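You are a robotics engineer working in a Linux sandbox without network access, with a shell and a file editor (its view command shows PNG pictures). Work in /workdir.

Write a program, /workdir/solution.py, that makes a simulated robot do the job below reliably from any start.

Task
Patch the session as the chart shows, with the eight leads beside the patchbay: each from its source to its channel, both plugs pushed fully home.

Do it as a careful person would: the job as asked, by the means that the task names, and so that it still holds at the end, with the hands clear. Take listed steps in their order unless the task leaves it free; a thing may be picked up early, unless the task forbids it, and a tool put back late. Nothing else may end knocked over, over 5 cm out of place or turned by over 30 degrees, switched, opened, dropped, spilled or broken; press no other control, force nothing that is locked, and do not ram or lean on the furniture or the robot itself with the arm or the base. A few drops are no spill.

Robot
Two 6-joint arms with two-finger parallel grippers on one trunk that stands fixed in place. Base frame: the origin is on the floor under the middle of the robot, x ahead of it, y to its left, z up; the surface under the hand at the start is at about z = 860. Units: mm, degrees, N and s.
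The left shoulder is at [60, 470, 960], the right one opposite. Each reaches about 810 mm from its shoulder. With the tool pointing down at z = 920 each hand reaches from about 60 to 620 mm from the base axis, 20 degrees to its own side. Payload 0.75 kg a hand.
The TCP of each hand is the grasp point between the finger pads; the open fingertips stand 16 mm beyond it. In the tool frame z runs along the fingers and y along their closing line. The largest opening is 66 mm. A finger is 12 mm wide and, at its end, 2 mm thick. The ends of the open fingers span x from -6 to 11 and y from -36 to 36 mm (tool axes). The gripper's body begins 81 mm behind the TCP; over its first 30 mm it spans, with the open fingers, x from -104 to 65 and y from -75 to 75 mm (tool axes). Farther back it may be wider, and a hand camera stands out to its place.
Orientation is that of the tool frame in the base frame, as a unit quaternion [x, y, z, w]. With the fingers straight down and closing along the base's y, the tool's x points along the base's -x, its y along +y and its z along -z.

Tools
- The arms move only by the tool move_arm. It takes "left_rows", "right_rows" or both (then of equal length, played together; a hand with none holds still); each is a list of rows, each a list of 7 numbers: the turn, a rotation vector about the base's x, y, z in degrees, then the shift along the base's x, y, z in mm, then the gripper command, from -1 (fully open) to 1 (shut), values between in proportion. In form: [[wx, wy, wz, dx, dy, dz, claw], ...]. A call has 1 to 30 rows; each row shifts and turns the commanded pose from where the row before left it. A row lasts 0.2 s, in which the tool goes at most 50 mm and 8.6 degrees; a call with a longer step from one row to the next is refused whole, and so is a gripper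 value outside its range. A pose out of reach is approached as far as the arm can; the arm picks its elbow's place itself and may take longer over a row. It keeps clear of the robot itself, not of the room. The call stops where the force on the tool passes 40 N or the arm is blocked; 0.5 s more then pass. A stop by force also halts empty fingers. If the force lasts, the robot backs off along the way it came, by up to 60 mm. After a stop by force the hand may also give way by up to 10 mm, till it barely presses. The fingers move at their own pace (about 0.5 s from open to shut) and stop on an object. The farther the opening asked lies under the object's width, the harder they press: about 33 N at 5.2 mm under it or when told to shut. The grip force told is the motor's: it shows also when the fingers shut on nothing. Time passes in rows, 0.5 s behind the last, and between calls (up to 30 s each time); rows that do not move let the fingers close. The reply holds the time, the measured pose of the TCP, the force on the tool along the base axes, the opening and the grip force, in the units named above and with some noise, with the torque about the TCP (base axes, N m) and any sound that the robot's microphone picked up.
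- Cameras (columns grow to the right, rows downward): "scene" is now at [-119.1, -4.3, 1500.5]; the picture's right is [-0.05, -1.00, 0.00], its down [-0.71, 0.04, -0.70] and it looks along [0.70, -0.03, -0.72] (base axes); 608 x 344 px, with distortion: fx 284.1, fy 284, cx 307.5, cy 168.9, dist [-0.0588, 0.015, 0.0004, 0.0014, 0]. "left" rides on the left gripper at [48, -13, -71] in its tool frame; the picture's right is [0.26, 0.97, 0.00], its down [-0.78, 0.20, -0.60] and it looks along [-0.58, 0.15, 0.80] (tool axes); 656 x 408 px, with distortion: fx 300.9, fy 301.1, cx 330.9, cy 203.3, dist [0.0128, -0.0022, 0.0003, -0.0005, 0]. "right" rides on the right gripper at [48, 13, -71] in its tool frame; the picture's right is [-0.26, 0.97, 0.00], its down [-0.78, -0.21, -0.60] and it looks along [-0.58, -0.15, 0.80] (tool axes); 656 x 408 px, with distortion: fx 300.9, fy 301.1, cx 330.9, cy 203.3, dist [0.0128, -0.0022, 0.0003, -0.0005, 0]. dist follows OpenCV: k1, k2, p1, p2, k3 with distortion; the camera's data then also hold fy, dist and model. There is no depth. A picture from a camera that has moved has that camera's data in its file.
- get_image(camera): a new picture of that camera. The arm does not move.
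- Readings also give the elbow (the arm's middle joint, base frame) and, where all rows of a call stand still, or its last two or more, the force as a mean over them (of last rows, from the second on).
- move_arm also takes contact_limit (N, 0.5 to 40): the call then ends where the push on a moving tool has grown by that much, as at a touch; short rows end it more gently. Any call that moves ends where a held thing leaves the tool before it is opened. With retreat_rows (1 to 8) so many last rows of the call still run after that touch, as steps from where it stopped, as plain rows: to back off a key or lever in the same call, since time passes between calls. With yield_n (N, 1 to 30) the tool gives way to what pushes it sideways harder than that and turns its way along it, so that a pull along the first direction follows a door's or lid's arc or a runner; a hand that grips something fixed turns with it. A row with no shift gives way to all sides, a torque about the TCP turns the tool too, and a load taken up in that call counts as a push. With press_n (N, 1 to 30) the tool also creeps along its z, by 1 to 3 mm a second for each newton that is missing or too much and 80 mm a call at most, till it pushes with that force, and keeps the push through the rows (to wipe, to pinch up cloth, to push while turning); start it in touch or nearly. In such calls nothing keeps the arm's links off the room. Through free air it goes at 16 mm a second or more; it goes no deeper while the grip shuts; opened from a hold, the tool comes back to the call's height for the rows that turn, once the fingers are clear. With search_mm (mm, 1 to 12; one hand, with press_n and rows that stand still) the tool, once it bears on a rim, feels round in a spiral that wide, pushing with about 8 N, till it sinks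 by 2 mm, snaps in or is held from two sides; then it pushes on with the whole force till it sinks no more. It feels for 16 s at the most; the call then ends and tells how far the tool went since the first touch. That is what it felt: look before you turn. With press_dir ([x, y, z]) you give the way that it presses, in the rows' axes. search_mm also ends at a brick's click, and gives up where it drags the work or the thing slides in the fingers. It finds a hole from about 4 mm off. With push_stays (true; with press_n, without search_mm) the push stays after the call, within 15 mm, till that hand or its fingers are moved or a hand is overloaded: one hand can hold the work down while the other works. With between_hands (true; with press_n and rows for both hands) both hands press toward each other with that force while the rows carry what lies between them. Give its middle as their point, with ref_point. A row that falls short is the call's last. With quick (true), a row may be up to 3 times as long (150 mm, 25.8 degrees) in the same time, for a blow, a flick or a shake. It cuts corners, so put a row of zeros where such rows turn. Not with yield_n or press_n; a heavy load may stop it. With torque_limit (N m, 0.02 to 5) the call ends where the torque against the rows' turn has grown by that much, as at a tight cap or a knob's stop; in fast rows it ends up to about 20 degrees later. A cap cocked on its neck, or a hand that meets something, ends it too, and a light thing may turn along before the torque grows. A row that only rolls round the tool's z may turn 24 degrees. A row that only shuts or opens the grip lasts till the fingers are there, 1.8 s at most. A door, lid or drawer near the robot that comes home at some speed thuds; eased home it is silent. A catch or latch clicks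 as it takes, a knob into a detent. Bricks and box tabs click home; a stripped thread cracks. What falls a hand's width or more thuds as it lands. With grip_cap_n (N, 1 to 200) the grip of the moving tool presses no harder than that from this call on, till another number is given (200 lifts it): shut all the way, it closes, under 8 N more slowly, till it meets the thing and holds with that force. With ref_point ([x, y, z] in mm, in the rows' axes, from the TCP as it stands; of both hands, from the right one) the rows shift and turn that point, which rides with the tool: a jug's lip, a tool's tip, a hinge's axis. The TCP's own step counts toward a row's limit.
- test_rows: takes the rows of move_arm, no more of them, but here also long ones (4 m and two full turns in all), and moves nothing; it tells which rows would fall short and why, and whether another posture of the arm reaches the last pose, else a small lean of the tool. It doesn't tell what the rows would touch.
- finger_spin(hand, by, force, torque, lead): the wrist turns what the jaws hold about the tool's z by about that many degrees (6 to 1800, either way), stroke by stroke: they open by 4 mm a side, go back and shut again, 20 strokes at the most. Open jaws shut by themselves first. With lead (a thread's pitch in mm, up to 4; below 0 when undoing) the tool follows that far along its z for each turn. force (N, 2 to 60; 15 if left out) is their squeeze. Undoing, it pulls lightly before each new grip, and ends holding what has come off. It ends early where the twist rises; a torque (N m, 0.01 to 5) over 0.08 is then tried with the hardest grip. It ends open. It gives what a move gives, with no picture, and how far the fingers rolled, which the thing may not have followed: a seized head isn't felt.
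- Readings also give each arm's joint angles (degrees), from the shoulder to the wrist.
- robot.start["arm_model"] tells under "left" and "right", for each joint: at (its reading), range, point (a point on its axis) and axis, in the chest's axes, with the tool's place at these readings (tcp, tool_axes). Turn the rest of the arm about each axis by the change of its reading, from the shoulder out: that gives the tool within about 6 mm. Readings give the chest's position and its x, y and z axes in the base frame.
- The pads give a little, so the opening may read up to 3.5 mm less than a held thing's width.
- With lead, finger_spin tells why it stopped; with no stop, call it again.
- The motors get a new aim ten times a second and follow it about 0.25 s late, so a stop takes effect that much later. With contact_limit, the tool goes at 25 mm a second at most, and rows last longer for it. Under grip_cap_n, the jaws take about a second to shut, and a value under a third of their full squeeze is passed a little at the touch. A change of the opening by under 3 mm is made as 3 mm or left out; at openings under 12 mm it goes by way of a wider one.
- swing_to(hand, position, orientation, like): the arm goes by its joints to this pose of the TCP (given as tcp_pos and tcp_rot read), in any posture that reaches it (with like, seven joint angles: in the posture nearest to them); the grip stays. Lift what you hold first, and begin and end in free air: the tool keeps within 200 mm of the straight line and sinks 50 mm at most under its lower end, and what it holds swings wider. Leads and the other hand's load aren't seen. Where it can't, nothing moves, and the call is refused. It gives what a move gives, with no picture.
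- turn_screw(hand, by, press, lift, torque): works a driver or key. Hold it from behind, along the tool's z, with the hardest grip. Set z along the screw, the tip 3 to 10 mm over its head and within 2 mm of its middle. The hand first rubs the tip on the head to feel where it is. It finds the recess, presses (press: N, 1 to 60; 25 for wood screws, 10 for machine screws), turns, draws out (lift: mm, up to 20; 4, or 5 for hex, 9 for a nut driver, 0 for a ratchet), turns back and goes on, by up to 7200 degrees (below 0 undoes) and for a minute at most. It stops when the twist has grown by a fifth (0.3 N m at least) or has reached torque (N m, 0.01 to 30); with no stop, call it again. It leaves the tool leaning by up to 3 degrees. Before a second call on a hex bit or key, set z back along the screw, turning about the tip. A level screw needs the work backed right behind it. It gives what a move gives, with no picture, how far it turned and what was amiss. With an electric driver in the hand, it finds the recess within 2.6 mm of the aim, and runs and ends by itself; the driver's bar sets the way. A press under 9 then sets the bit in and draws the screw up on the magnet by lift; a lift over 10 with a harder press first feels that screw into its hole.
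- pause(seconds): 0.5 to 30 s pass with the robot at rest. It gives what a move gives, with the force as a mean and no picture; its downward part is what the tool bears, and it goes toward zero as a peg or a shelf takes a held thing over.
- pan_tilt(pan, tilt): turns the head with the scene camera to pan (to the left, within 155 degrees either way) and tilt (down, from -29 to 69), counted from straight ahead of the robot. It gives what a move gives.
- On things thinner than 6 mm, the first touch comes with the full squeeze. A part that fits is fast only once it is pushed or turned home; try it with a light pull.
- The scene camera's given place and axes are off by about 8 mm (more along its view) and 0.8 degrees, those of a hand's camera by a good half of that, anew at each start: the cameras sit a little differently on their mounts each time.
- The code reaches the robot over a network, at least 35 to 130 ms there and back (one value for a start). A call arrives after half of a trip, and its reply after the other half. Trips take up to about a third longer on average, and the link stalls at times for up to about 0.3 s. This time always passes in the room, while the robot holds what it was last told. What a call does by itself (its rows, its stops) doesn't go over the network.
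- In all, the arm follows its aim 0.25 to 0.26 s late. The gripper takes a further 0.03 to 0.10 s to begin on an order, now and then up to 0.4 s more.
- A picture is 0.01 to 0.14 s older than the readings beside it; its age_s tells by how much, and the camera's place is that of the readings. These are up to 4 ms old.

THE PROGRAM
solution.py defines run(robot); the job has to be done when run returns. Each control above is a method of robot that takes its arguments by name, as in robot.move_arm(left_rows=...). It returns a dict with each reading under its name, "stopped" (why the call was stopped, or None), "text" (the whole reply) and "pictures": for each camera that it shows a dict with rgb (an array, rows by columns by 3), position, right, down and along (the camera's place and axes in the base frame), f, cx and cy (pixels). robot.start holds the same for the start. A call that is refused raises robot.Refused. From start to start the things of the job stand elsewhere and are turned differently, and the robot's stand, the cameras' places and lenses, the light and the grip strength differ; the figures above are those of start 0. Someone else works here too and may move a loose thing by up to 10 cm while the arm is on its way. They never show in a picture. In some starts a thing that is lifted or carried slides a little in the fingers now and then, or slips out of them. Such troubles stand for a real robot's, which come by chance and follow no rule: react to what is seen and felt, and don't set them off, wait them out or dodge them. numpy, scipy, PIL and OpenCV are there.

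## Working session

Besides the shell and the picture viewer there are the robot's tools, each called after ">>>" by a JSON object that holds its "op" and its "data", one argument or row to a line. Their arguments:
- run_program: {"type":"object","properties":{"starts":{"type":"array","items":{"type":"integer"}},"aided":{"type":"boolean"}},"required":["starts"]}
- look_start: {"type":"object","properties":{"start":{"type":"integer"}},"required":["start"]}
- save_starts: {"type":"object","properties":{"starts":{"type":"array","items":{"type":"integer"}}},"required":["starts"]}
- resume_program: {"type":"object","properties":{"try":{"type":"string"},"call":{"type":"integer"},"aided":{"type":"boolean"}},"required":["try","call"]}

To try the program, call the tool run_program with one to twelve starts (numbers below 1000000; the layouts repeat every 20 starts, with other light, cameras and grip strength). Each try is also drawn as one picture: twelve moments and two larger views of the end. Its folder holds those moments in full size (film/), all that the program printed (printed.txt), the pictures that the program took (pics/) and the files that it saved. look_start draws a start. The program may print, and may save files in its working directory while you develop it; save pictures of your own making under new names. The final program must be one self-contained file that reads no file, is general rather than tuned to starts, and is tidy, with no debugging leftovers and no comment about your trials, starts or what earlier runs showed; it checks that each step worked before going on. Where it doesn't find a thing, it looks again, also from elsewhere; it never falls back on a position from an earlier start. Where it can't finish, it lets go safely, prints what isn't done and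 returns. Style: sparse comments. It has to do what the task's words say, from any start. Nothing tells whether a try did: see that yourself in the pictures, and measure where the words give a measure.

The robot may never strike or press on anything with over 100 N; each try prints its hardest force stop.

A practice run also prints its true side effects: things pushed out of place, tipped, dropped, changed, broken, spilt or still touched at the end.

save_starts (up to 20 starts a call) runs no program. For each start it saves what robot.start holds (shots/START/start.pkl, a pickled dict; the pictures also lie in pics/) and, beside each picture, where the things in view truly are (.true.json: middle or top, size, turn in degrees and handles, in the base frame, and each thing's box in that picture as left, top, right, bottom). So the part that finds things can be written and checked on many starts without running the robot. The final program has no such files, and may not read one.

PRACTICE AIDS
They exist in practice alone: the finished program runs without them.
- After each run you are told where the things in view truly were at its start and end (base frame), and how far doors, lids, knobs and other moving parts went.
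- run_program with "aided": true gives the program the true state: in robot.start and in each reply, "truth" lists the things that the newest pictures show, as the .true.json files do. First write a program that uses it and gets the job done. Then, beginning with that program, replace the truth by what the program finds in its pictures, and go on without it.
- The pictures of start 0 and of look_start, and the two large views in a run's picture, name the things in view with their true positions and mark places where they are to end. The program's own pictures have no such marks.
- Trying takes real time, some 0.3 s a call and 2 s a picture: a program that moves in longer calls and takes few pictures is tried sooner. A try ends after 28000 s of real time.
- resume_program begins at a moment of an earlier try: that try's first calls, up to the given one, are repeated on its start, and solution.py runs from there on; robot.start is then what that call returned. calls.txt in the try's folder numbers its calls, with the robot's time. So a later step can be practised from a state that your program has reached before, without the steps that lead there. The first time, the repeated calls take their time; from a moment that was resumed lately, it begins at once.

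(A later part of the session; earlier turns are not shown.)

```bash
cd /workdir && cat src/p0_head.py src/p4_hand.py
```

```text
"""Patches eight leads into a desk patchbay as its chart shows."""
from collections import namedtuple
from contextlib import suppress
from copy import copy
from functools import lru_cache
from itertools import product

import cv2
import numpy as np
from scipy.optimize import least_squares
from scipy.spatial.transform import Rotation

UP = np.array([0.0, 0.0, 1.0])


def unit(v):
    return np.asarray(v, float) / np.linalg.norm(v, axis=-1, keepdims=True)


def turn(vector):
    return Rotation.from_rotvec(vector).as_matrix()


def turn_of(matrix):
    return Rotation.from_matrix(matrix).as_rotvec()


def about_z(degrees):
    return turn(UP * np.radians(degrees))


def heading(v):
    return float(np.degrees(np.arctan2(v[1], v[0])))


def wrap(degrees):
    return (degrees + 180.0) % 360.0 - 180.0


class View:
    """A picture, freed of distortion, with the place and axes of its camera in some frame."""

    def __init__(self, picture, white=(0.0, 0.0)):
        self.picture = picture  #DEV
        self.lens = np.array([[picture["f"], 0, picture["cx"]], [0, picture.get("fy", picture["f"]), picture["cy"]], [0, 0, 1]])
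        self.size = picture["rgb"].shape[1::-1]
        maps = cv2.initUndistortRectifyMap(self.lens, np.array(picture.get("dist", np.zeros(5)), float), None,
                                           self.lens, self.size, cv2.CV_32FC1)
        self.rgb = cv2.remap(picture["rgb"], *maps, cv2.INTER_CUBIC, borderMode=cv2.BORDER_REPLICATE)
        self.logs = np.log(cv2.GaussianBlur(self.rgb.astype(np.float32), (0, 0), 0.6) + 8)
        self.chroma = self.logs[..., [0, 2]] - self.logs[..., [1]] - np.float32(white)
        self.place = np.array(picture["position"], float)
        self.axes = Rotation.from_matrix(np.array([picture["right"], picture["down"], picture["along"]], float).T).as_matrix()

    def at(self, place, axes):
        view = copy(self)
        view.place, view.axes = place, axes
        return view

    def within(self, origin, axes):
        return self.at(axes.T @ (self.place - origin), axes.T @ self.axes)

    def project(self, points):
        rays = (np.asarray(points, float) - self.place) @ (self.axes @ self.lens.T)
        return rays[..., :2] / np.maximum(rays[..., 2:], 1.0)

    def ray(self, pixel):
        return unit(self.axes @ np.linalg.solve(self.lens, [*pixel, 1.0]))

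    def shows(self, pixels, margin=1):
        return np.all((pixels >= margin) & (pixels <= np.array(self.size) - 1 - margin), -1)

    def sample(self, image, points):
        """Values of the image at a 2-D array of points; zero where they are out of view."""
        return cv2.remap(image, self.project(points).astype(np.float32), None, cv2.INTER_LINEAR)


def grid(origin, first, second, half_first, half_second, step):
    a = np.arange(-round(half_first / step), round(half_first / step) + 1) * step
    b = np.arange(-round(half_second / step), round(half_second / step) + 1) * step
    return np.asarray(origin, float) + a[:, None, None] * np.asarray(first) + b[None, :, None] * np.asarray(second)


def peak(score):
    """Row and column of the highest value, to a fraction of a cell."""
    i, j = np.unravel_index(np.argmax(score), score.shape)
    place = [float(i), float(j)]
    for axis, (line, k) in enumerate(((score[:, j], i), (score[i], j))):
        if 0 < k < len(line) - 1:
            place[axis] += 0.5 * (line[k - 1] - line[k + 1]) / min(line[k - 1] - 2 * line[k] + line[k + 1], -1e-6)
    return np.array(place), float(score[i, j])



SLACK = np.radians([0.29, 0.6, 0.4, 0.12, 0.1, 0.2])
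COMPLIANCE = np.radians([0.4, 0.28, 0.217, 1.0, 0.53, 1.8])
FRICTION = np.array([0.2, 1.3, 1.25, 0.05, 0.12, 0.07])
FLEX, OPEN = np.radians(0.35), 66.0


class Trouble(Exception):
    """A step did not work and has to be taken again."""


class Snag(Trouble):
    """The cord of the held plug is caught."""


def tool_axes(axis, closing, angle):
    """Axes of a tool that holds a plug at `angle` degrees to its fingers, the tip on the camera's side."""
    cos, sin, normal = np.cos(np.radians(angle)), np.sin(np.radians(angle)), np.cross(axis, closing)
    return np.array([axis * sin - normal * cos, closing, axis * cos + normal * sin]).T


def upright(bearing, lean=0.0):
    """Axes of a tool that points down, its camera toward `bearing`, leaning away from the camera by `lean`."""
    return tool_axes(-UP, about_z(bearing) @ -EY, lean)


def wound(anchor, place, axes):
    """By how many degrees a cord, which leaves the fingers away from the camera, goes round them to get to a jack."""
    return wrap(heading(anchor - place) - heading(axes[:, 1]) + 90)


class Hand:
    """One arm, moved in the patchbay's frame. A Kalman filter keeps track of what its readings are off by."""

    def __init__(self, robot, name):
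        start = robot.start
        self.robot, self.name, self.side = robot, name, 1 if name == "left" else -1
        self.chain = Chain(start["arm_model"][name], np.array(start["chest position"]), start["chest axes"])
        self.slack, self.claw = np.zeros(6), -1.0
        self.held, self.heard, self.barred = None, "", set()
        self.anchor, self.wound = None, 0.0
        self.read(start)
        self.mount = View(start["pictures"][name]).within(*self.chain.forward(self.joints)[:2])
        self.mount_shift, self.white, self.aim = np.zeros(3), np.array([0.09, -0.1]), self.joints
        self.expect_bay([380.0, 0.0, 910.0], 0.0)

    def expect_bay(self, origin, yaw):
        """State: the patchbay's origin and heading, then the lasting and the passing offsets of the joints."""
        self.state = np.r_[origin, np.radians([yaw, 0, 1.0, -1.3, 0, 0, 0]), np.zeros(6)]
        self.doubt = np.diag(np.r_[10, 10, 4, np.radians([1.5, 1.5, 1.0, 1.2, 2.5, 2.5, 2.5]), np.full(6, FLEX)] ** 2)

    def read(self, reply):
        place, axes = reply[self.name + "_tcp_pos"], Rotation.from_quat(reply[self.name + "_tcp_rot"]).as_matrix()
        self.joints = self.chain.solve(place, axes, np.radians(reply[self.name + "_joint angles"])[JOINTS])[0]
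        self.gap, self.force = reply[self.name + "_finger_gap"], np.array(reply[self.name + "_contact_force"])

    def frame(self):
        return self.state[:3], turn(UP * self.state[3]), self.state[4:10] + self.state[10:]

    def pose(self, joints=None):
        origin, frame, offsets = self.frame()
        place, axes, _ = self.chain.forward((self.joints if joints is None else joints) + offsets)
        return frame.T @ (place - origin), frame.T @ axes

    def joints_for(self, place, axes, seed=None):
        """Joint angles that bring the tool to a pose, or None where it is out of reach."""
        origin, frame, offsets = self.frame()
        joints = self.chain.reach(origin + frame @ place, frame @ axes, None if seed is None else seed + offsets)
        return None if joints is None else joints - offsets

    def shoulder(self):
        origin, frame, _ = self.frame()
        return frame.T @ (self.chain.points[1] - origin)

    def inward(self, place):
        """Bearing from a place to the shoulder."""
        return heading(self.shoulder() - place)

    def within_reach(self, place, axes):
        """The pose, with the tool raised away from the shoulder as far as is needed to reach it."""
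        hinge = unit(np.cross(UP, self.shoulder() - place))
        for angle in np.radians(np.arange(0, 100, 4)):
            if self.joints_for(place, turn(hinge * angle) @ axes) is not None:
                return place, turn(hinge * angle) @ axes
        raise Trouble("a place is out of reach")

    def path(self, poses, pace):
        """Joint angles row by row: straight lines between the poses, turning as the joints would."""
        path = [self.joints]
        for place, axes in poses:
            first, last = path[-1], self.joints_for(place, axes)
            if last is None:
                raise Trouble("a place is out of reach")
            begin = self.pose(first)[0]
            turns = [self.pose(first + (last - first) * share)[1] for share in np.linspace(0, 1, 7)]
            swing = 6 * max(np.degrees(np.linalg.norm(turn_of(b @ a.T))) for a, b in zip(turns, turns[1:]))
            count = int(max(np.linalg.norm(place - begin) / pace, swing / 7.5)) + 1
            for share in np.arange(1, count + 1) / count:
                blend = first + (last - first) * share
                straight = self.joints_for(begin + (place - begin) * share, self.pose(blend)[1], blend)
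                path.append(blend if straight is None else straight)
        return path

    def hold(self, plug, anchor):
        """Notes the plug that the fingers have shut on, and the jack in which the other end of its lead stands, if any."""
        place, axes = self.pose()
        note("log", "picked at", axes.T @ (plug.middle - place))  #DEV
        if not self.holds():
            raise Trouble("the fingers missed the plug")
        self.held = Plug(axes.T @ (plug.middle - place) * [1, 0, 1], unit(axes.T @ plug.axis * [1, 0, 1]))
        self.anchor, self.barred, self.wound = anchor, set(), 0.0 if anchor is None else wound(anchor, place, axes)

    def headroom(self, target):
        """How high the cord lets the tip of the held plug go over a jack."""
        return 78 if self.anchor is None else np.interp(np.linalg.norm(target - self.anchor), (150, 210), (90, 72))

    def winding_to(self, target, swings):
        """For each swing of the hand at a jack, how far the cord ends wound round it, and how far the way there leads
        round the lead's other plug: on the far side of it, if the cord would otherwise wind too far."""
        sweep = wrap(heading(target - self.anchor) - heading(self.pose()[0] - self.anchor))
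        path = self.path([self.within_reach(target + UP * 115, upright(self.inward(target), 28))], 100)
        coils = self.wound + sweep - wrap(np.diff([heading(self.pose(joints)[1][:, 1]) for joints in path])).sum() - swings
        laps = 360 * np.sign(coils) * (np.abs(coils) > 195)
        return coils - laps, sweep - laps

    def go(self, *poses, gap=None, pace=40.0, **options):
        path = self.path(poses, pace)
        self.claw = self.claw if gap is None else 1 - 2 * gap / OPEN
        self.follow(path, **options)

    def ease(self, *poses, touching=False):
        """Moves a held plug in short stages, and backs off where its cord pulls."""
        path, begin, way = self.path(poses, 34), 0, 0.0
        for end in range(1, len(path)):
            (place, axes), (next_place, next_axes) = self.pose(path[end - 1]), self.pose(path[end])
            way += np.linalg.norm(next_place - place) + 50 * np.linalg.norm(turn_of(next_axes @ axes.T))
            if way > (70 if self.anchor is None else 28) or end == len(path) - 1:
                self.follow(path[begin:end + 1], touching=touching and not begin)
                if self.tugged():
                    self.follow(path[max(begin - 1, 0):end + 1][::-1], touching=True)
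                    raise Snag("a cord is caught")
                begin, way = end, 0.0

    def follow(self, path, push=0.0, touching=False, **options):
        """Moves along a path. Each joint is aimed ahead by its friction and by its share of a downward push."""
        note("path", self, path)  #DEV
        if self.held and self.anchor is not None:
            self.wound += wrap(np.diff([wound(self.anchor, *self.pose(joints)) for joints in path])).sum()
        rows, (place, axes, _) = [], self.chain.forward(self.aim if touching else self.joints + self.slack)
        for before, joints in zip(path, path[1:]):
            self.slack = np.clip(self.slack + 15 * (joints - before), -SLACK, SLACK)
            self.aim = joints + self.slack - COMPLIANCE * self.chain.forward(joints)[2][2] * push / 1000
            next_place, next_axes, _ = self.chain.forward(self.aim)
            row = np.r_[np.degrees(turn_of(next_axes @ axes.T)), next_place - place]
            parts = int(max(np.linalg.norm(row[:3]) / 8.55, np.linalg.norm(row[3:]) / 49.5)) + 1
            rows += [row / parts] * parts
            place, axes = next_place, next_axes
        for first in range(0, len(rows), 30):
            reply = self.play(rows[first:first + 30], **options)
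            if reply["stopped"]:
                raise Trouble("the arm was stopped")

    def tugged(self):
        """Whether the force on the tool is more than the joints' friction explains."""
        by_friction = np.linalg.pinv(self.chain.forward(self.joints)[2].T)[:3] * FRICTION * 1000
        load = self.force + by_friction @ (self.slack / SLACK)
        tug = np.linalg.solve(np.eye(3) + by_friction @ by_friction.T / 38, load)
        note("log", "   tug", tug) if np.linalg.norm(tug) > 4.5 else None  #DEV
        return np.linalg.norm(tug) > 7.5

    def settle(self, place, axes, matter=(1, 1, 1)):
        """A last short move, repeated where the joints' friction leaves the tool off along the axes that matter."""
        for _ in range(3):
            self.go((place, axes), pace=14)
            if np.linalg.norm((self.pose()[0] - place) * matter) < 2.5 or self.force[2] > 12:
                return

    def withdraw(self):
        """Backs the open fingers out from among the cords. If a loop hangs on them, they go down and turn out of it."""
        place, axes = self.pose()
        way = -axes[:, 2] if axes[2, 2] < -0.7 else UP
        low, high = (place + way * max((height - place[2]) / way[2], 5) for height in (72, 125))
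        for swing in np.array([0, 70, -70, 110]) * (1 if self.wound > 0 else -1):
            spin = about_z(swing)
            turned = (low, low + spin @ (high - low), low + spin @ (high - low) + UP * 25)
            with suppress(Trouble):
                if swing:
                    self.go(self.within_reach(low, self.pose()[1]), self.within_reach(low, spin @ axes), gap=16, pace=30)
                self.go(*[self.within_reach(point, spin @ axes) for point in turned], pace=30)
                if not self.tugged():
                    return
            note("log", "SNAG", swing)  #DEV

    def rise(self, height):
        """Backs out along the fingers and goes up to a height, unless the tool is there already."""
        if not self.held and floor_at(self.pose()[0]) == 0 and self.pose()[0][2] < 100:
            self.withdraw()
        place, axes = self.pose()
        if place[2] < height - 10:
            back = place + (UP if self.held else -axes[:, 2]) * min(25, height - place[2])
            move = self.ease if self.held else self.go
            move(self.within_reach(back, axes), self.within_reach(np.r_[back[:2], height], axes))

    def over_cords(self, place, axes):
        """Poses on the way to another that keep the empty hand above the cords on the panel."""
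        here, here_axes = self.pose()
        over = [abs(end[1]) < BAY_HALF[1] + 15 for end in (here, place)]
        if not any(over) and here[1] * place[1] > 0 or np.linalg.norm((here - place)[:2]) < 30:
            return []
        return [self.within_reach(np.r_[end[:2], 150], turned) for end, turned, needed in
                ((here, here_axes, over[0] or not over[1]), (place, axes, over[1] or not over[0])) if needed and end[2] < 135]

    def over_panel(self, place, axes):
        """Poses on the way to another that keep a held plug above those in the panel, if the way leads across it."""
        here, here_axes = self.pose()
        if not floor_at(np.linspace(here, place, 12)).max() == 0:
            return []
        return [self.within_reach(np.r_[end[:2], 115], turned) for end, turned in ((here, here_axes), (place, axes))]

    def play(self, rows, **options):
        rows = [[*map(float, row), self.claw] for row in rows]
        try:
            reply = self.robot.move_arm(**{self.name + "_rows": rows}, **options)
        except self.robot.Refused as refusal:
            raise Trouble("a move was refused") from refusal
        self.take_in(reply)
        if reply["stopped"]:
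            self.slack, self.aim = np.zeros(6), self.joints
        return reply

    def take_in(self, reply):
        before = self.joints
        self.read(reply)
        self.heard += str(reply.get("heard") or "")
        keep = np.exp(-0.03 - np.linalg.norm(self.joints - before) / 0.7)
        decay = np.r_[np.ones(10), np.full(6, keep)]
        self.state = self.state * decay
        self.doubt = self.doubt * np.outer(decay, decay) + np.diag((1 - decay ** 2) * FLEX ** 2)

    def grip(self, gap, **options):
        self.claw = 1 - 2 * gap / OPEN
        return self.play([np.zeros(6)], **options)

    def holds(self):
        return 9.5 < self.gap < 15.5

    def tip(self):
        place, axes = self.pose()
        return place + axes @ tip_of(self.held)

    def camera(self, view):
        place, axes = self.pose()
        return view.at(place + axes @ (self.mount.place + self.mount_shift), axes @ self.mount.axes)

    def snap(self):
        reply = self.robot.get_image(camera=self.name)
        self.heard += str(reply.get("heard") or "")
        view = View(reply["pictures"][self.name], self.white)
        axes = view.axes @ self.mount.axes.T
        self.joints = self.chain.solve(view.place - axes @ self.mount.place, axes, self.joints)[0]
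        return self.camera(view)

    def look(self, anew=False):
        """A new view in the patchbay's frame, corrected by the panel where it shows. The patchbay may have been jogged."""
        view = self.snap()
        _, frame, offsets = self.frame()
        jacobian = self.chain.forward(self.joints + offsets)[2]
        shifts, turns = frame.T @ jacobian[:3], frame.T @ jacobian[3:]
        by_joint = np.vstack([shifts + np.cross(turns.T, view.place - self.pose()[0]).T, turns])
        by_state = np.c_[np.vstack([-frame.T, np.zeros((3, 3))]), -np.r_[np.cross(UP, view.place), UP], by_joint, by_joint]
        state, prior, self.marks = self.state, self.doubt, 0
        for jog, needed in ((0.02, 3), (1.0, 10)):
            loosened = prior + np.diag(np.r_[6, 6, 0, 0.025, np.zeros(12)] * jog) ** 2
            doubt = by_state @ loosened @ by_state.T + np.diag([0.01] * 3 + [1e-6] * 3)
            reach = float(np.clip(round(3 * np.sqrt(np.diag(doubt) @ [1, 1, 0, 2e4, 2e4, 0])), 5, 16))
            fit = register_anew(view, doubt) if anew else register(view, doubt, np.zeros(6), reach)
            if fit and fit[2] >= max(needed, 1.5 * self.marks + 2):
                nudge, left, self.marks, missed = fit
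                gain = loosened @ by_state.T @ np.linalg.inv(doubt)
                self.state, self.doubt = state + gain @ nudge, loosened - gain @ (doubt - left) @ gain.T
                note("log", "   look jogged", fit[2:]) if jog == 1 else None  #DEV
                if self.marks > 0.4 * missed:
                    break
        note("look", self, view, self.camera(view), reach, self.marks and (0, 0, self.marks, missed))  #DEV
        return self.camera(view)
```

```bash
cd /workdir && cat src/p5_job.py
```

```text
CHART = {"red": (1, 3), "blue": (2, 1), "yellow": (3, 5), "green": (4, 2),
         "orange": (5, 7), "white": (6, 4), "purple": (7, 8), "pink": (8, 6)}
JACKS = list(product(("source", "channel"), range(1, 9)))
# Where a plug's middle lies in the tool's frame when the fingers hold its body, or bear on it from behind.
PAD, BEYOND = np.array([5.5, 0.0, 9.0]), np.array([16.8, 0.0, 28.8])
GRIP_ANGLE, PARKED_DEPTH, HOME_DEPTH, SEATED_HEIGHT, DOUBTED = 28.0, 17.0, TIP - COLLAR, 19.5, 0.5
SPAN, SURE, ANGLES = 200.0, 0.43, (6.0, 38.0)


def gripped(angle, middle=np.array([4.0, 0.0, 10.0])):
    return Plug(middle, np.array([np.sin(np.radians(angle)), 0.0, np.cos(np.radians(angle))]))


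def poised(held, bearing, tip):
    """The tool's pose that holds a plug upright with its tip at a point."""
    axes = upright(bearing, hand_angle(held))
    return tip - axes @ tip_of(held), axes


def wall_spots():
    """Places on the patchbay's front and cheeks, each with the bearing from which a plug is set against it."""
    spots = [(-BAY_HALF[0], y, 0) for y in range(-133, 134, 38)]
    for side in (1, -1):
        spots += [(x, side * BAY_HALF[1], -side * bearing) for x, bearing in ((0, 90), (-30, 90), (-54, 110))]
        spots += [(-BAY_HALF[0], side * 159, side * 20)]
    return spots


def pivoting(held, point, bearing, lean, goal):
    """Poses that swing a held plug to `goal` degrees from the fingers, its tip pressed against a wall at a point."""
    ahead, poses = about_z(bearing) @ EX, []
    for share in np.linspace(0, 1, 8):
        now = lean * (1 - share ** 2)
        axes, plug = upright(bearing, now), gripped(now + (hand_angle(held) - lean) * (1 - share) + goal * share, held.middle)
        poses.append((point + ahead * (4 - 5 * share) - axes @ (tip_of(plug) - plug.axis * SHAFT_RADIUS), axes))
    return poses


def hand_points(gap):
    """Points on the fingers, the camera and the body of the gripper, in the tool's frame."""
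    finger = ((16, 0, 11, 2), (4, -5, 15, 5), (-8, -8, 18, 8), (-20, -10, 22, 11), (-32, -12, 26, 14),
              (-45, -15, 30, 16), (-63, -20, 28, 22))
    points = [(x, k * (gap / 2 + out * share), z)
              for z, back, front, out in finger for x in (back, front) for k in (-1, 1) for share in (0, 1)]
    points += [(x, y, z) for x, z in ((45, -60), (55, -59), (64, -58), (71, -67), (78, -77)) for y in range(-33, 34, 11)]
    points += product((-35, 35), (-42 - gap / 2, 42 + gap / 2), (-81,))
    points += product((-104, -70), (-25, 25), (-105, -135))
    return np.array(points + list(product((-45, 45), (-45, 45), (-200,))), float)


def outside_rod(points, first, last, radius):
    share = np.clip((points - first) @ (last - first) / np.sum((last - first) ** 2), 0, 1)
    return np.linalg.norm(points - first - share[..., None] * (last - first), axis=-1) - radius


def outside_fixtures(points, back):
    """Distance from the patchbay's sides, the chart behind it and the things at the back; floors may be touched."""
    x, y, z = np.moveaxis(points, -1, 0)
    bay = np.max([np.abs(x) - BAY_HALF[0], np.abs(y) - BAY_HALF[1], np.where(z > -1.5, z + 8, z)], 0)
    chart = np.max([0.3 * (z + BAY_HEIGHT) - 0.95 * (x - 85), y - 250, -200 - y, z - 250], 0)
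    return np.min([bay, chart, np.maximum(back - x, z - 45), z + BAY_HEIGHT + 10], 0)


def goals_of(colour):
    return list(zip(("source", "channel"), CHART[colour]))


def winding(way):
    """By how many degrees a cord winds round the hand while its plugs, one after the other, go from jack to jack."""
    (first, one), (second, other) = way
    return sum(abs(wrap(heading(jack(*fixed) - jack(*end)) - heading(jack(*fixed) - jack(*start))))
               for start, end, fixed in ((first, one, second), (second, other, one)))


def route(colour, side, seated, reach, barred=()):
    """The cheapest way for a lead that lies on one side: its cost and, plug by plug, the first jack and the goal.

    A plug that one hand can't bring to its goal is stood loosely in a free jack, from where it is taken on.
    The first plug stays near its own side, so that the second isn't dragged onto the panel."""
    standing, goals = [key for key in seated if seated[key] == colour], goals_of(colour)
    free = [key for key in JACKS if key not in seated and side in reach[key]]
    spots = {key: jack(*key) for key in JACKS}
    crowd = {key: sum(abs(key[1] - other[1]) + (key[0] != other[0]) <= 1 for other in seated) for key in JACKS}

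    def stops(index, goal):
        options = []
        for key in standing[index:index + 1] or free:
            drag = np.interp(side * spots[key][1], (-95, -57, -19, 19, 57, 133), (12, 8, 2.5, 0.9, 0.1, 0)) * (index == 0)
            if index == len(standing) and key in barred:
                continue
            if key == goal:
                options.append((drag, key))
            elif key not in goals and reach[key] & reach[goal]:
                way = abs(spots[key][1] - spots[goal][1]) / 400
                options.append((drag + 1.5 + way + 0.25 * crowd[key] + 0.3 * (key[0] == "source"), key))
        return sorted(options)[:6]

    ways = []
    for one, other in (goals, goals[::-1]):
        for (cost, first), (more, second) in product(stops(0, one), stops(1, other)):
            strain = max(np.linalg.norm(spots[first] - spots[second]) - SPAN, 0)
            if first != second and strain < 37:
                way = [(first, one), (second, other)]
                beyond = 0.8 * ((first[0], second[0]) == ("channel", "source"))
                ways.append((cost + more + beyond + strain / 4 + min(winding(way), winding(way[::-1])) / 120, way))
    return min(ways, default=(50, None))


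def working_order(places, reach):
    """The order of the leads, given by their distances to the left: inner ones first, unless free jacks would run out."""
    @lru_cache(None)
    def best(left):
        seated = {key: colour for colour in places if colour not in left for key in goals_of(colour)}
        options = []
        for colour in left:
            between = sum(0 < places[other] / places[colour] < 1 for other in left)
            cost, rest = best(tuple(other for other in left if other != colour))
            options.append((cost + 4 * between + route(colour, np.sign(places[colour]), seated, reach)[0], (colour,) + rest))
        return min(options, default=(0, ()))

    return best(tuple(places))[1]
```

```bash
cd /workdir && sed -n 1,360p src/p6_job.py
```

```text
class Job:
    def __init__(self, robot):
        self.robot = robot
        self.hands = {1: Hand(robot, "left"), -1: Hand(robot, "right")}
        self.loose = {colour: [] for colour in CHART}
        self.seated, self.proud, self.reach, self.sides = {}, {}, {}, {}
        self.caught, self.stalls, self.effort = set(), dict.fromkeys(JACKS, 0), 24
        self.bay, self.setbacks = None, 0

    def standing(self, colour):
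        return [key for key in self.seated if self.seated[key] == colour]

    def done(self, colour):
        return all(self.seated.get(key) == colour and not self.proud[key] for key in goals_of(colour))

    def anchor(self, colour, but=None):
        return next((jack(*key) for key in self.standing(colour) if key != but), None)

    def disturb(self, colour, but=None, more=()):
        """From here on, the places of the lead's loose plugs are mere guesses."""
        places = [*more, *(plug.middle for plug in self.loose[colour] if plug is not but)]
        self.loose[colour] = [Plug(np.r_[place[:2], floor_at(place) + RADIUS], -EX, 0.0) for place in places]

    def clearance(self, place, axes, gap, but=None):
        """Distance of the hand from what it could hit, for one pose or many. The fingertips may slide along a wall."""
        points = place[..., None, :] + hand_points(gap) @ np.swapaxes(axes, -1, -2)
        rods = [(jack(*key), jack(*key) + UP * (height + self.proud[key]), radius)
                for key in self.seated if key is not but for height, radius in ((28, RADIUS), (42, 4))]
        for plug in sum(self.loose.values(), []):
            if plug is not but and np.linalg.norm(place - plug.middle, axis=-1).min() < 120:
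                rods += [(plug.middle - 10 * plug.axis, plug.middle + 15 * plug.axis, RADIUS), (plug.middle, tip_of(plug), 2)]
        back = max(200, but.middle[0] + 80) if isinstance(but, Plug) else 200
        rooms = np.min([outside_fixtures(points, back)] + [outside_rod(points, *rod) for rod in rods], 0)
        return (rooms + np.interp(hand_points(gap)[:, 2], (-30, 4), (0, 6))).min(-1)

    def liked(self):
        """A turn of the hand that differs from try to try, so that what failed isn't just repeated."""
        return (0, 30, -30)[self.setbacks % 3]

    def nearest_hand(self, spot):
        return min(self.hands.values(), key=lambda hand: np.linalg.norm(hand.shoulder() - spot) - hand.side * spot[1])

    def use(self, hand):
        """Takes the other hand out of the way."""
        other = self.hands[-hand.side]
        if other.side * other.pose()[0][1] < 290:
            self.rest(other)
        return hand

    def rest(self, hand):
        hand.rise(150)
        hand.go(hand.within_reach(np.array([-50, hand.side * 350, 170]), upright(hand.side * 140)), pace=48)

    def scene(self):
        return View(self.robot.get_image(camera="scene")["pictures"]["scene"])

    def bay_has_moved(self):
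        if self.bay is None:
            return True
        view, (origin, yaw, _) = self.scene(), self.bay
        note("log", "bay", *find_bay(view), find_bay(view, origin, [yaw], (12, 12))[2])  #DEV
        return find_bay(view)[2] > max(find_bay(view, origin, [yaw - 2, yaw, yaw + 2], (12, 12))[2] + 0.1, 0.4)

    def look(self, hand):
        view = hand.look()
        if hand.marks < 6 and self.bay_has_moved():
            raise Trouble("the patchbay has moved")
        return view

    def set_out(self):
        """Finds the patchbay, sets each hand's readings right by it, and looks for the leads."""
        for hand in self.hands.values():
            hand.rise(150)
            hand.go((hand.shoulder() + about_z(-15 * hand.side) @ [210, 0, 150], upright(180)), gap=OPEN)
        for pan in (25, -25, 0, 0):
            bay = find_bay(self.scene())
            note("log", "bay", *bay)  #DEV
            if bay[2] > 0.28:
                break
            self.robot.pan_tilt(pan=pan, tilt=48)
        else:
            raise Trouble("the patchbay is not to be seen")
        self.loose = {colour: [] for colour in CHART}
        for hand in self.hands.values():
            hand.expect_bay(*bay[:2])
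            self.calibrate(hand)
            for distance in (275, 430):
                self.survey(hand, np.array([10, hand.side * distance, -43]), CHART)
        self.reach = {key: {side for side, hand in self.hands.items() if self.stance(hand, key, gripped(GRIP_ANGLE - 2), swings=np.zeros(1)) is not None}
                      for key in JACKS}
        self.bay = bay
        for colour, plugs in sorted(self.loose.items(), key=lambda item: not item[1]):
            emptier = -1 if sum(np.sign(list(self.sides.values()))) > 0 else 1
            self.sides[colour] = np.mean([plug.middle[1] for plug in plugs]) if plugs else self.sides.get(colour, 400 * emptier)

    def calibrate(self, hand):
        views = [hand.snap()]
        for bearing in (180, 150, 210):
            hand.go(hand.within_reach(np.array([-30, hand.side * 300, 140]), upright(bearing, -15)))
            views.append(hand.snap())
            shift = mount_shift([view.at(hand.mount.place, hand.mount.axes) for view in views], hand.gap)
            note("log", "mount", shift)  #DEV
            if shift is not None:
                hand.mount_shift = shift
                break
        for distance, height, bearing in ((160, 135, 80), (130, 170, 100), (190, 150, 60)):
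            hand.go(hand.within_reach(np.array([-20, hand.side * distance, height]), upright(hand.side * bearing, -10)))
            view = hand.look(anew=True)
            if hand.marks:
                hand.white = hand.white + white_of(view)
                return
        raise Trouble("a hand's camera doesn't find the patchbay")

    def survey(self, hand, spot, colours, bearing=180):
        options = []
        for swing, lean in product(range(-120, 121, 30), (-15, 5)):
            axes = upright(bearing + swing, lean)
            place = spot - axes @ [-24, 0, 150]
            options.append((abs(swing - self.liked()) / 30 + (lean > 0) + max(25 - self.clearance(place, axes, OPEN), 0), place, axes))
        for _, place, axes in sorted(options, key=lambda option: option[0]):
            if hand.joints_for(place, axes) is not None:
                hand.go(*hand.over_cords(place, axes), (place, axes), gap=OPEN, pace=48)
                return self.sight(hand.look(), colours, spot, 230)
        return []

    def sight(self, view, colours, around, within):
        """Notes the loose plugs that a view shows, and returns them."""
        def is_standing(plug, colour):
            ray = unit(plug.middle - view.place)
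            return any(outside_rod(plug.middle, jack(*key), jack(*key) + UP * TIP, 10) < 0 or self.seated[key] == colour
                       and np.linalg.norm(np.cross(self.expected(key).middle - view.place, ray)) < 13 for key in self.seated)

        def confirmed(plug, colour):
            alike = [old.quality for old in self.loose[colour] if np.linalg.norm(plug.middle - old.middle) < 14 and plug.axis @ old.axis > 0.9]
            return plug._replace(quality=max([plug.quality] + alike))

        seen = []
        for colour in colours:
            fresh = [confirmed(plug, colour) for plug in loose_plugs(view, colour, around, within)]
            fresh = [plug for plug in fresh if plug.quality > SURE and not is_standing(plug, colour)]
            note("plugs", view, colour, fresh)  #DEV
            old = [plug for plug in self.loose[colour]
                   if all(np.linalg.norm(plug.middle - new.middle) > 18 for new in fresh)]
            self.loose[colour] = (fresh + old)[:2 - len(self.standing(colour))]
            seen += [plug for plug in self.loose[colour] if any(plug is new for new in fresh)]
        return seen

    def find(self, colour):
        """The loose plugs of a lead, the one to be taken first ahead. Where it has been handled, they are looked for anew."""
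        known, standing = self.loose[colour], self.standing(colour)
        if sum(plug.quality > SURE for plug in known) < 2:
            guess = max((plug.middle for plug in known), key=lambda middle: abs(middle[1]), default=np.array([0, self.sides[colour], -43]))
            for key in standing:
                away = (guess - jack(*key)) * [1, 1, 0]
                guess = guess - unit(away + 1e-6) * max(np.linalg.norm(away) - 210, 0)
            spots = [np.array([x, y, RADIUS + floor_at([x, y])]) for x in (-60, 100) for y in range(-480, 481, 120) if x < 0 or abs(y) > 200]
            spots = [spot for spot in spots if all(np.linalg.norm(spot - jack(*key)) < 280 for key in standing)]
            spots = [guess] + sorted(spots, key=lambda spot: np.linalg.norm(spot - guess))
            for spot in spots[:3] if standing else spots:
                hand = self.use(self.nearest_hand(spot))
                if self.survey(hand, spot, [colour], hand.side * 120):
                    break
            self.loose[colour] = [plug for plug in self.loose[colour] if plug.quality > SURE]
        cramped = any(abs(plug.middle[1]) < 240 for plug in self.loose[colour])
        return sorted(self.loose[colour], key=lambda plug: abs(plug.middle[1]), reverse=not cramped)

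    def grasp(self, hand, plug):
        """The tool's pose and opening for a loose plug, chosen to keep clear of what is around it, or None."""
        level, options = unit(np.cross(plug.axis + 1e-3 * EX, UP)), []
        level = unit(np.cross(np.cross(plug.axis, level), plug.axis))
        for angle, roll, skew in product((28, 40, 55, 65, 73, 81, 90, 100, 108), range(-180, 180, 10), (0, -12, 12)):
            axes = tool_axes(plug.axis, turn(plug.axis * np.radians(roll)) @ level, angle)
            slant = np.degrees(np.arccos(np.clip(-axes[2, 2], -1, 1)))
            if slant < 50:
                cost = 0.06 * angle + 1.5 * (angle > 30) + (slant / 25) ** 2 + 4 * abs(axes[2, 1]) + 0.2 * abs(skew)
                options.append((cost, axes @ about_z(skew)))
        if not options:
            return None
        costs, axes = (np.array(part) for part in zip(*options))
        costs, choices = costs + min(self.setbacks, 3) * np.sin(axes[:, :2, 0] @ about_z(100 * self.setbacks)[0, :2] * 3), []
        for gap in (30, 22):
            corners = plug.middle + (hand_points(gap)[:8] - PAD) @ axes.swapaxes(1, 2)
            short = np.clip((floor_at(plug.middle) - corners[..., 2]).max(1), 0, None) / -axes[:, 2, 2]
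            places = plug.middle - axes @ PAD - axes[..., 2] * short[:, None]
            room = np.min([self.clearance(places - axes[..., 2] * back, axes, gap, plug) for back in (0, 12, 30, 55)], 0)
            total = costs + 0.3 * (30 - gap) + np.clip(10 - room, 0, None) + 0.5 * short + 3 * np.clip(short - 4, 0, None)
            choices += [choice for choice in zip(total, room, places, axes, [gap] * len(axes)) if choice[1] > 5.5 - 0.8 * self.setbacks]
        for cost, room, place, axes, gap in sorted(choices, key=lambda choice: choice[0])[:300]:
            if all(hand.joints_for(place - axes[:, 2] * back, axes) is not None for back in (0, 30, 55)):
                note("log", "grasp", cost, room, gap, np.degrees(np.arccos(np.clip([axes[:, 2] @ plug.axis, -axes[2, 2]], -1, 1))))  #DEV
                return place, axes, gap
        return None

    def pick(self, hand, colour, plug, grasp):
        for _ in range(2):
            place, axes, gap = grasp
            hover = hand.within_reach(place - axes[:, 2] * 55 + axes[:, 0] * 20 * (axes[:, 0] @ plug.axis) ** 2, axes)
            wide = next((wide for wide in (OPEN, 50) if self.clearance(*hover, wide, plug) > 8), 36)
            above = hand.within_reach(np.r_[hover[0][:2], max(hover[0][2] + 40, 85)], axes)
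            hand.go(*hand.over_cords(*above), above, hover, gap=wide)
            seen = self.sight(hand.look(), [colour], plug.middle, 70)
            if not seen:
                self.disturb(colour)
                raise Trouble("a plug is not where it was")
            before, plug = plug, min(seen, key=lambda other: np.linalg.norm(other.middle - plug.middle))
            grasp = self.grasp(hand, plug)
            if grasp is None:
                raise Trouble("a plug can't be gripped where it lies")
            if np.linalg.norm(plug.middle - before.middle) < 25 and np.linalg.norm(turn_of(grasp[1] @ axes.T)) < 0.45:
                break
        place, axes, gap = grasp
        self.disturb(colour, but=plug)
        hand.go(*[(place - axes[:, 2] * back, axes) for back in (50, 42, 28, 22, 14)], gap=gap, pace=14)
        hand.settle(place - UP, axes, matter=(1, 1, 0))
        hand.grip(0)
        hand.hold(plug, self.anchor(colour))
        place, axes = hand.pose()
        rises = (20, max(40, (40 if floor_at(plug.middle) else 85) - place[2]))
        hand.ease(*[hand.within_reach(place + unit(UP - axes[:, 2]) * rise, axes) for rise in rises], touching=True)
        self.inspect(hand, colour, 4, 8)

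    def rake(self, hand, plug):
        """Draws a plug that leaves the fingers no room into the open, with the shut fingertips. Tells whether it could."""
        shaft = np.r_[(plug.middle + plug.axis * (COLLAR + 8))[:2], floor_at(plug.middle) + 2.5]
        away = unit(np.cross(plug.axis + 1e-3 * EX, UP))
        away *= np.sign(away @ (plug.middle - EX * 120))
        stroke = away * np.clip((shaft[0] + 85) / max(-away[0], 0.01), 12, 34)
        bearings = sorted(heading(away) + np.array([90, -90]), key=lambda bearing: abs(wrap(bearing - hand.inward(shaft))))
        for behind, tilt, bearing in product((11, 8, 6, 4), (18, 28), bearings):
            axes = turn(np.cross(UP, away) * np.radians(tilt)) @ upright(bearing)
            start = shaft - away * behind - axes @ [5.5, 0, 16]
            places = start + np.array([UP * 110, UP * 45, UP * 14, 0 * UP, stroke, stroke + UP * 50])
            rooms = [self.clearance(place, axes, 0, plug) for place in places]
            if min(rooms[:4]) > 6.5 and min(rooms) > 0 and all(hand.joints_for(place, axes) is not None for place in places):
                break
        else:
            return False
        note("log", "RAKE", behind, tilt, bearing, np.array(rooms))  #DEV
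        above, near, over, down, end, clear = [(place, axes) for place in places]
        self.use(hand).go(*hand.over_cords(*above), above, near, gap=0)
        hand.look()
        hand.settle(*over)
        hand.go(down, down, end, end, clear, pace=12)
        return True

    def inspect(self, hand, colour, slide, swing):
        """Measures anew how the plug sits in the fingers, if need be with the hand turned aside. Returns the view."""
        for aside in (25, -50, 25):
            if not hand.holds():
                raise Trouble("the plug has slipped out")
            seen = hand.look()
            view = seen.within(*hand.pose())
            held = held_plug(view, colour, hand.held, slide, swing)
            sure = held.quality > (0.2 if np.linalg.norm(tip_of(held) - tip_of(hand.held)) < 1.5 * slide else 0.33)
            if held.quality < 0.4:
                other = max((held_plug(view, colour, gripped(angle), 7, 20) for angle in (-20, 20, 60, 100)), key=lambda plug: plug.quality)
                if other.quality > max(held.quality + 0.04, 0.33):
                    held, sure = other, True
            note("held", hand, view, colour, held)  #DEV
            if sure:
                hand.held = held
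                return seen
            place, axes = hand.pose()
            hand.go(hand.within_reach(place + UP * 12, about_z(aside) @ axes))
        self.lay_down(hand, colour)
        raise Trouble("the plug can't be seen in the fingers")

    def lay_down(self, hand, colour):
        """Puts the held plug on the desk beside the patchbay, or as near to there as its cord allows."""
        spot, axes = np.array([-10, hand.side * 235, 45]), upright(hand.side * 120, -10)
        for key in self.standing(colour):
            if np.linalg.norm((spot - jack(*key))[:2]) > SPAN + 20:
                spot, axes = np.array([-90, jack(*key)[1] + hand.side * 100, 45]), upright(hand.side * 90)
        with suppress(Snag):
            hand.ease(*hand.over_panel(spot, axes), hand.within_reach(spot, axes))
        place, axes = hand.pose()
        lowest = floor_at(hand.tip()) + RADIUS + max(-(axes @ tip_of(hand.held))[2], 15)
        places = [np.r_[place[:2], height] for height in np.arange(lowest, place[2], 8)]
        place = next((low for low in places if self.clearance(low, axes, 24) > 2), place)
        hand.go(hand.within_reach(place, axes))
        hand.grip(24, grip_cap_n=200)
        hand.held = None
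        self.disturb(colour, more=[place])
        hand.withdraw()

    def straighten(self, hand, colour, key, goal):
        """Swings the plug toward the line of the fingers, by its tip against a side of the patchbay. Tells whether it could."""
        held, anchors, options = hand.held, [jack(*key) + UP * 50 for key in self.standing(colour)], []
        leans = {max(hand_angle(held) + dip - 90, 0): dip for dip in (0, 10, 20, 30)}
        for (x, y, bearing), z, lean in product(wall_spots(), (-32, -22), leans):
            poses = pivoting(held, np.array([x, y, z]), bearing, lean, goal)
            place, axes = poses[0]
            room = self.clearance(*map(np.array, zip(*poses)), 12).min()
            boot = place + axes @ (held.middle + held.axis * (BOOT - 12))
            stretch = max((np.linalg.norm(boot - anchor) for anchor in anchors), default=0)
            cost = ((30 - leans[lean]) / 12) ** 2 + 0.6 * max(7 - room, 0) + 0.08 * (z + 32) + 0.5 * (bearing % 90 > 0)
            cost += np.linalg.norm(place - hand.pose()[0]) / 100 + np.linalg.norm(place - jack(*key)) / 200
            cost += max(stretch - 220, 0) / 8 if anchors else 2 * (abs(bearing) < 45)
            if room > -1 and stretch < 250:
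                options.append((cost, room, leans[lean], poses, about_z(bearing) @ -EX))
        for cost, room, dip, poses, out in sorted(options, key=lambda option: option[0]):
            (place, axes), (last, last_axes) = poses[0], poses[-1]
            before = [(place + out * 22 + UP * 60, axes), (place + out * 20 + UP * 10, axes), (place + out * 18, axes)]
            after = [(last, last_axes), (last, last_axes), (last + out * 12 + UP * 5, last_axes), (last + out * 14 + UP * 45, last_axes)]
            if all(hand.joints_for(*pose) is not None for pose in before[:1] + poses[::3] + after[-1:]):
                break
        else:
            return False
        note("log", "pivot", cost, room, dip, place + axes @ tip_of(held), goal)  #DEV
        hand.ease(*hand.over_panel(*before[0]), *before)
        hand.go(*poses, pace=10, grip_cap_n=10)
        hand.held = gripped(goal + 7, held.middle)
        hand.go(*after[:-1], touching=True, pace=25, grip_cap_n=200)
        hand.ease(after[-1])
        self.inspect(hand, colour, 4, 12)
        return True

    def stance(self, hand, key, held, anchor=None, swings=np.arange(-60, 61, 10)):
        """The bearing from which the hand holds a plug upright in a jack, clear of the plugs around it, or None."""
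        target, coils, sweeps = jack(*key), 0 * swings, 0 * swings
        bearings = hand.inward(target) + swings
        if anchor is not None:
            coils = wound(anchor, target, upright(hand.inward(target))) - swings
            coils, sweeps = hand.winding_to(target, swings) if hand.held else (wrap(coils), sweeps)
        rooms = np.array([self.clearance(*poised(held, bearing, target - UP * HOME_DEPTH), 24, key) for bearing in bearings])
        costs = 0.05 * np.abs(swings - self.liked()) + np.clip(10 - rooms, 0, None)
        costs += 0.07 * np.clip(np.abs(coils) - 125, 0, None) + 0.01 * np.abs(sweeps)
        for bearing in bearings[np.argsort(costs)]:
            if all(hand.joints_for(*poised(held, bearing, target + UP * z)) is not None for z in (25, -36)):
                return bearing
        return None

    def detour(self, hand, colour, target, bearing):
        """Points on the way to a jack that keep the cord from falling behind the patchbay or winding round the hand."""
        here = hand.pose()[0]
        if hand.anchor is None:
            trails = any(plug.middle[0] > -20 for plug in self.loose[colour])
            return [np.array([-120, hand.side * 205, 0])] * bool(trails and hand.side * here[1] > 160)
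        first, sweep = heading(here - hand.anchor), hand.winding_to(target, bearing - hand.inward(target))[1]
        note("log", "wound", hand.wound, *hand.winding_to(target, bearing - hand.inward(target)), "swing", bearing - hand.inward(target))  #DEV
        shares = np.linspace(0, 1, int(abs(sweep) / 75) + 2)[1:-1] if abs(sweep) > 130 else []
        return [hand.anchor + about_z(first + sweep * share) @ EX * 58 for share in shares]

    def carry(self, hand, colour, target, bearing):
        """Takes the held plug to just over a jack, no higher than the plugs on the way ask."""
        here, way = hand.tip(), self.detour(hand, colour, target, bearing)
        crowded = any(outside_rod(jack(*key), here * [1, 1, 0], target * [1, 1, 0] + 1e-3, 55) < 0 for key in self.seated)
        high = bool(crowded and np.linalg.norm((here - target)[:2]) > 15 or way and self.seated)
        place, axes = hand.pose()
        height = hand.headroom(target) if high else 25
        poses = [(place + UP * (height - 10 - here[2]), axes)] * bool(here[2] < height - 15)
        tips = [np.r_[point[:2], 75] for point in way] + [target + UP * height] * high + [target + UP * 24]
        poses += [poised(hand.held, bearing, tip) for tip in tips]
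        hand.ease(*[hand.within_reach(*pose) for pose in poses])

    def insert(self, hand, colour, key, bearing, regripped=False):
        """Sets the held plug into a jack. In its goal it is pushed home at once, unless the cord may have been drawn round it."""
        target, is_goal = jack(*key), key in goals_of(colour)
```

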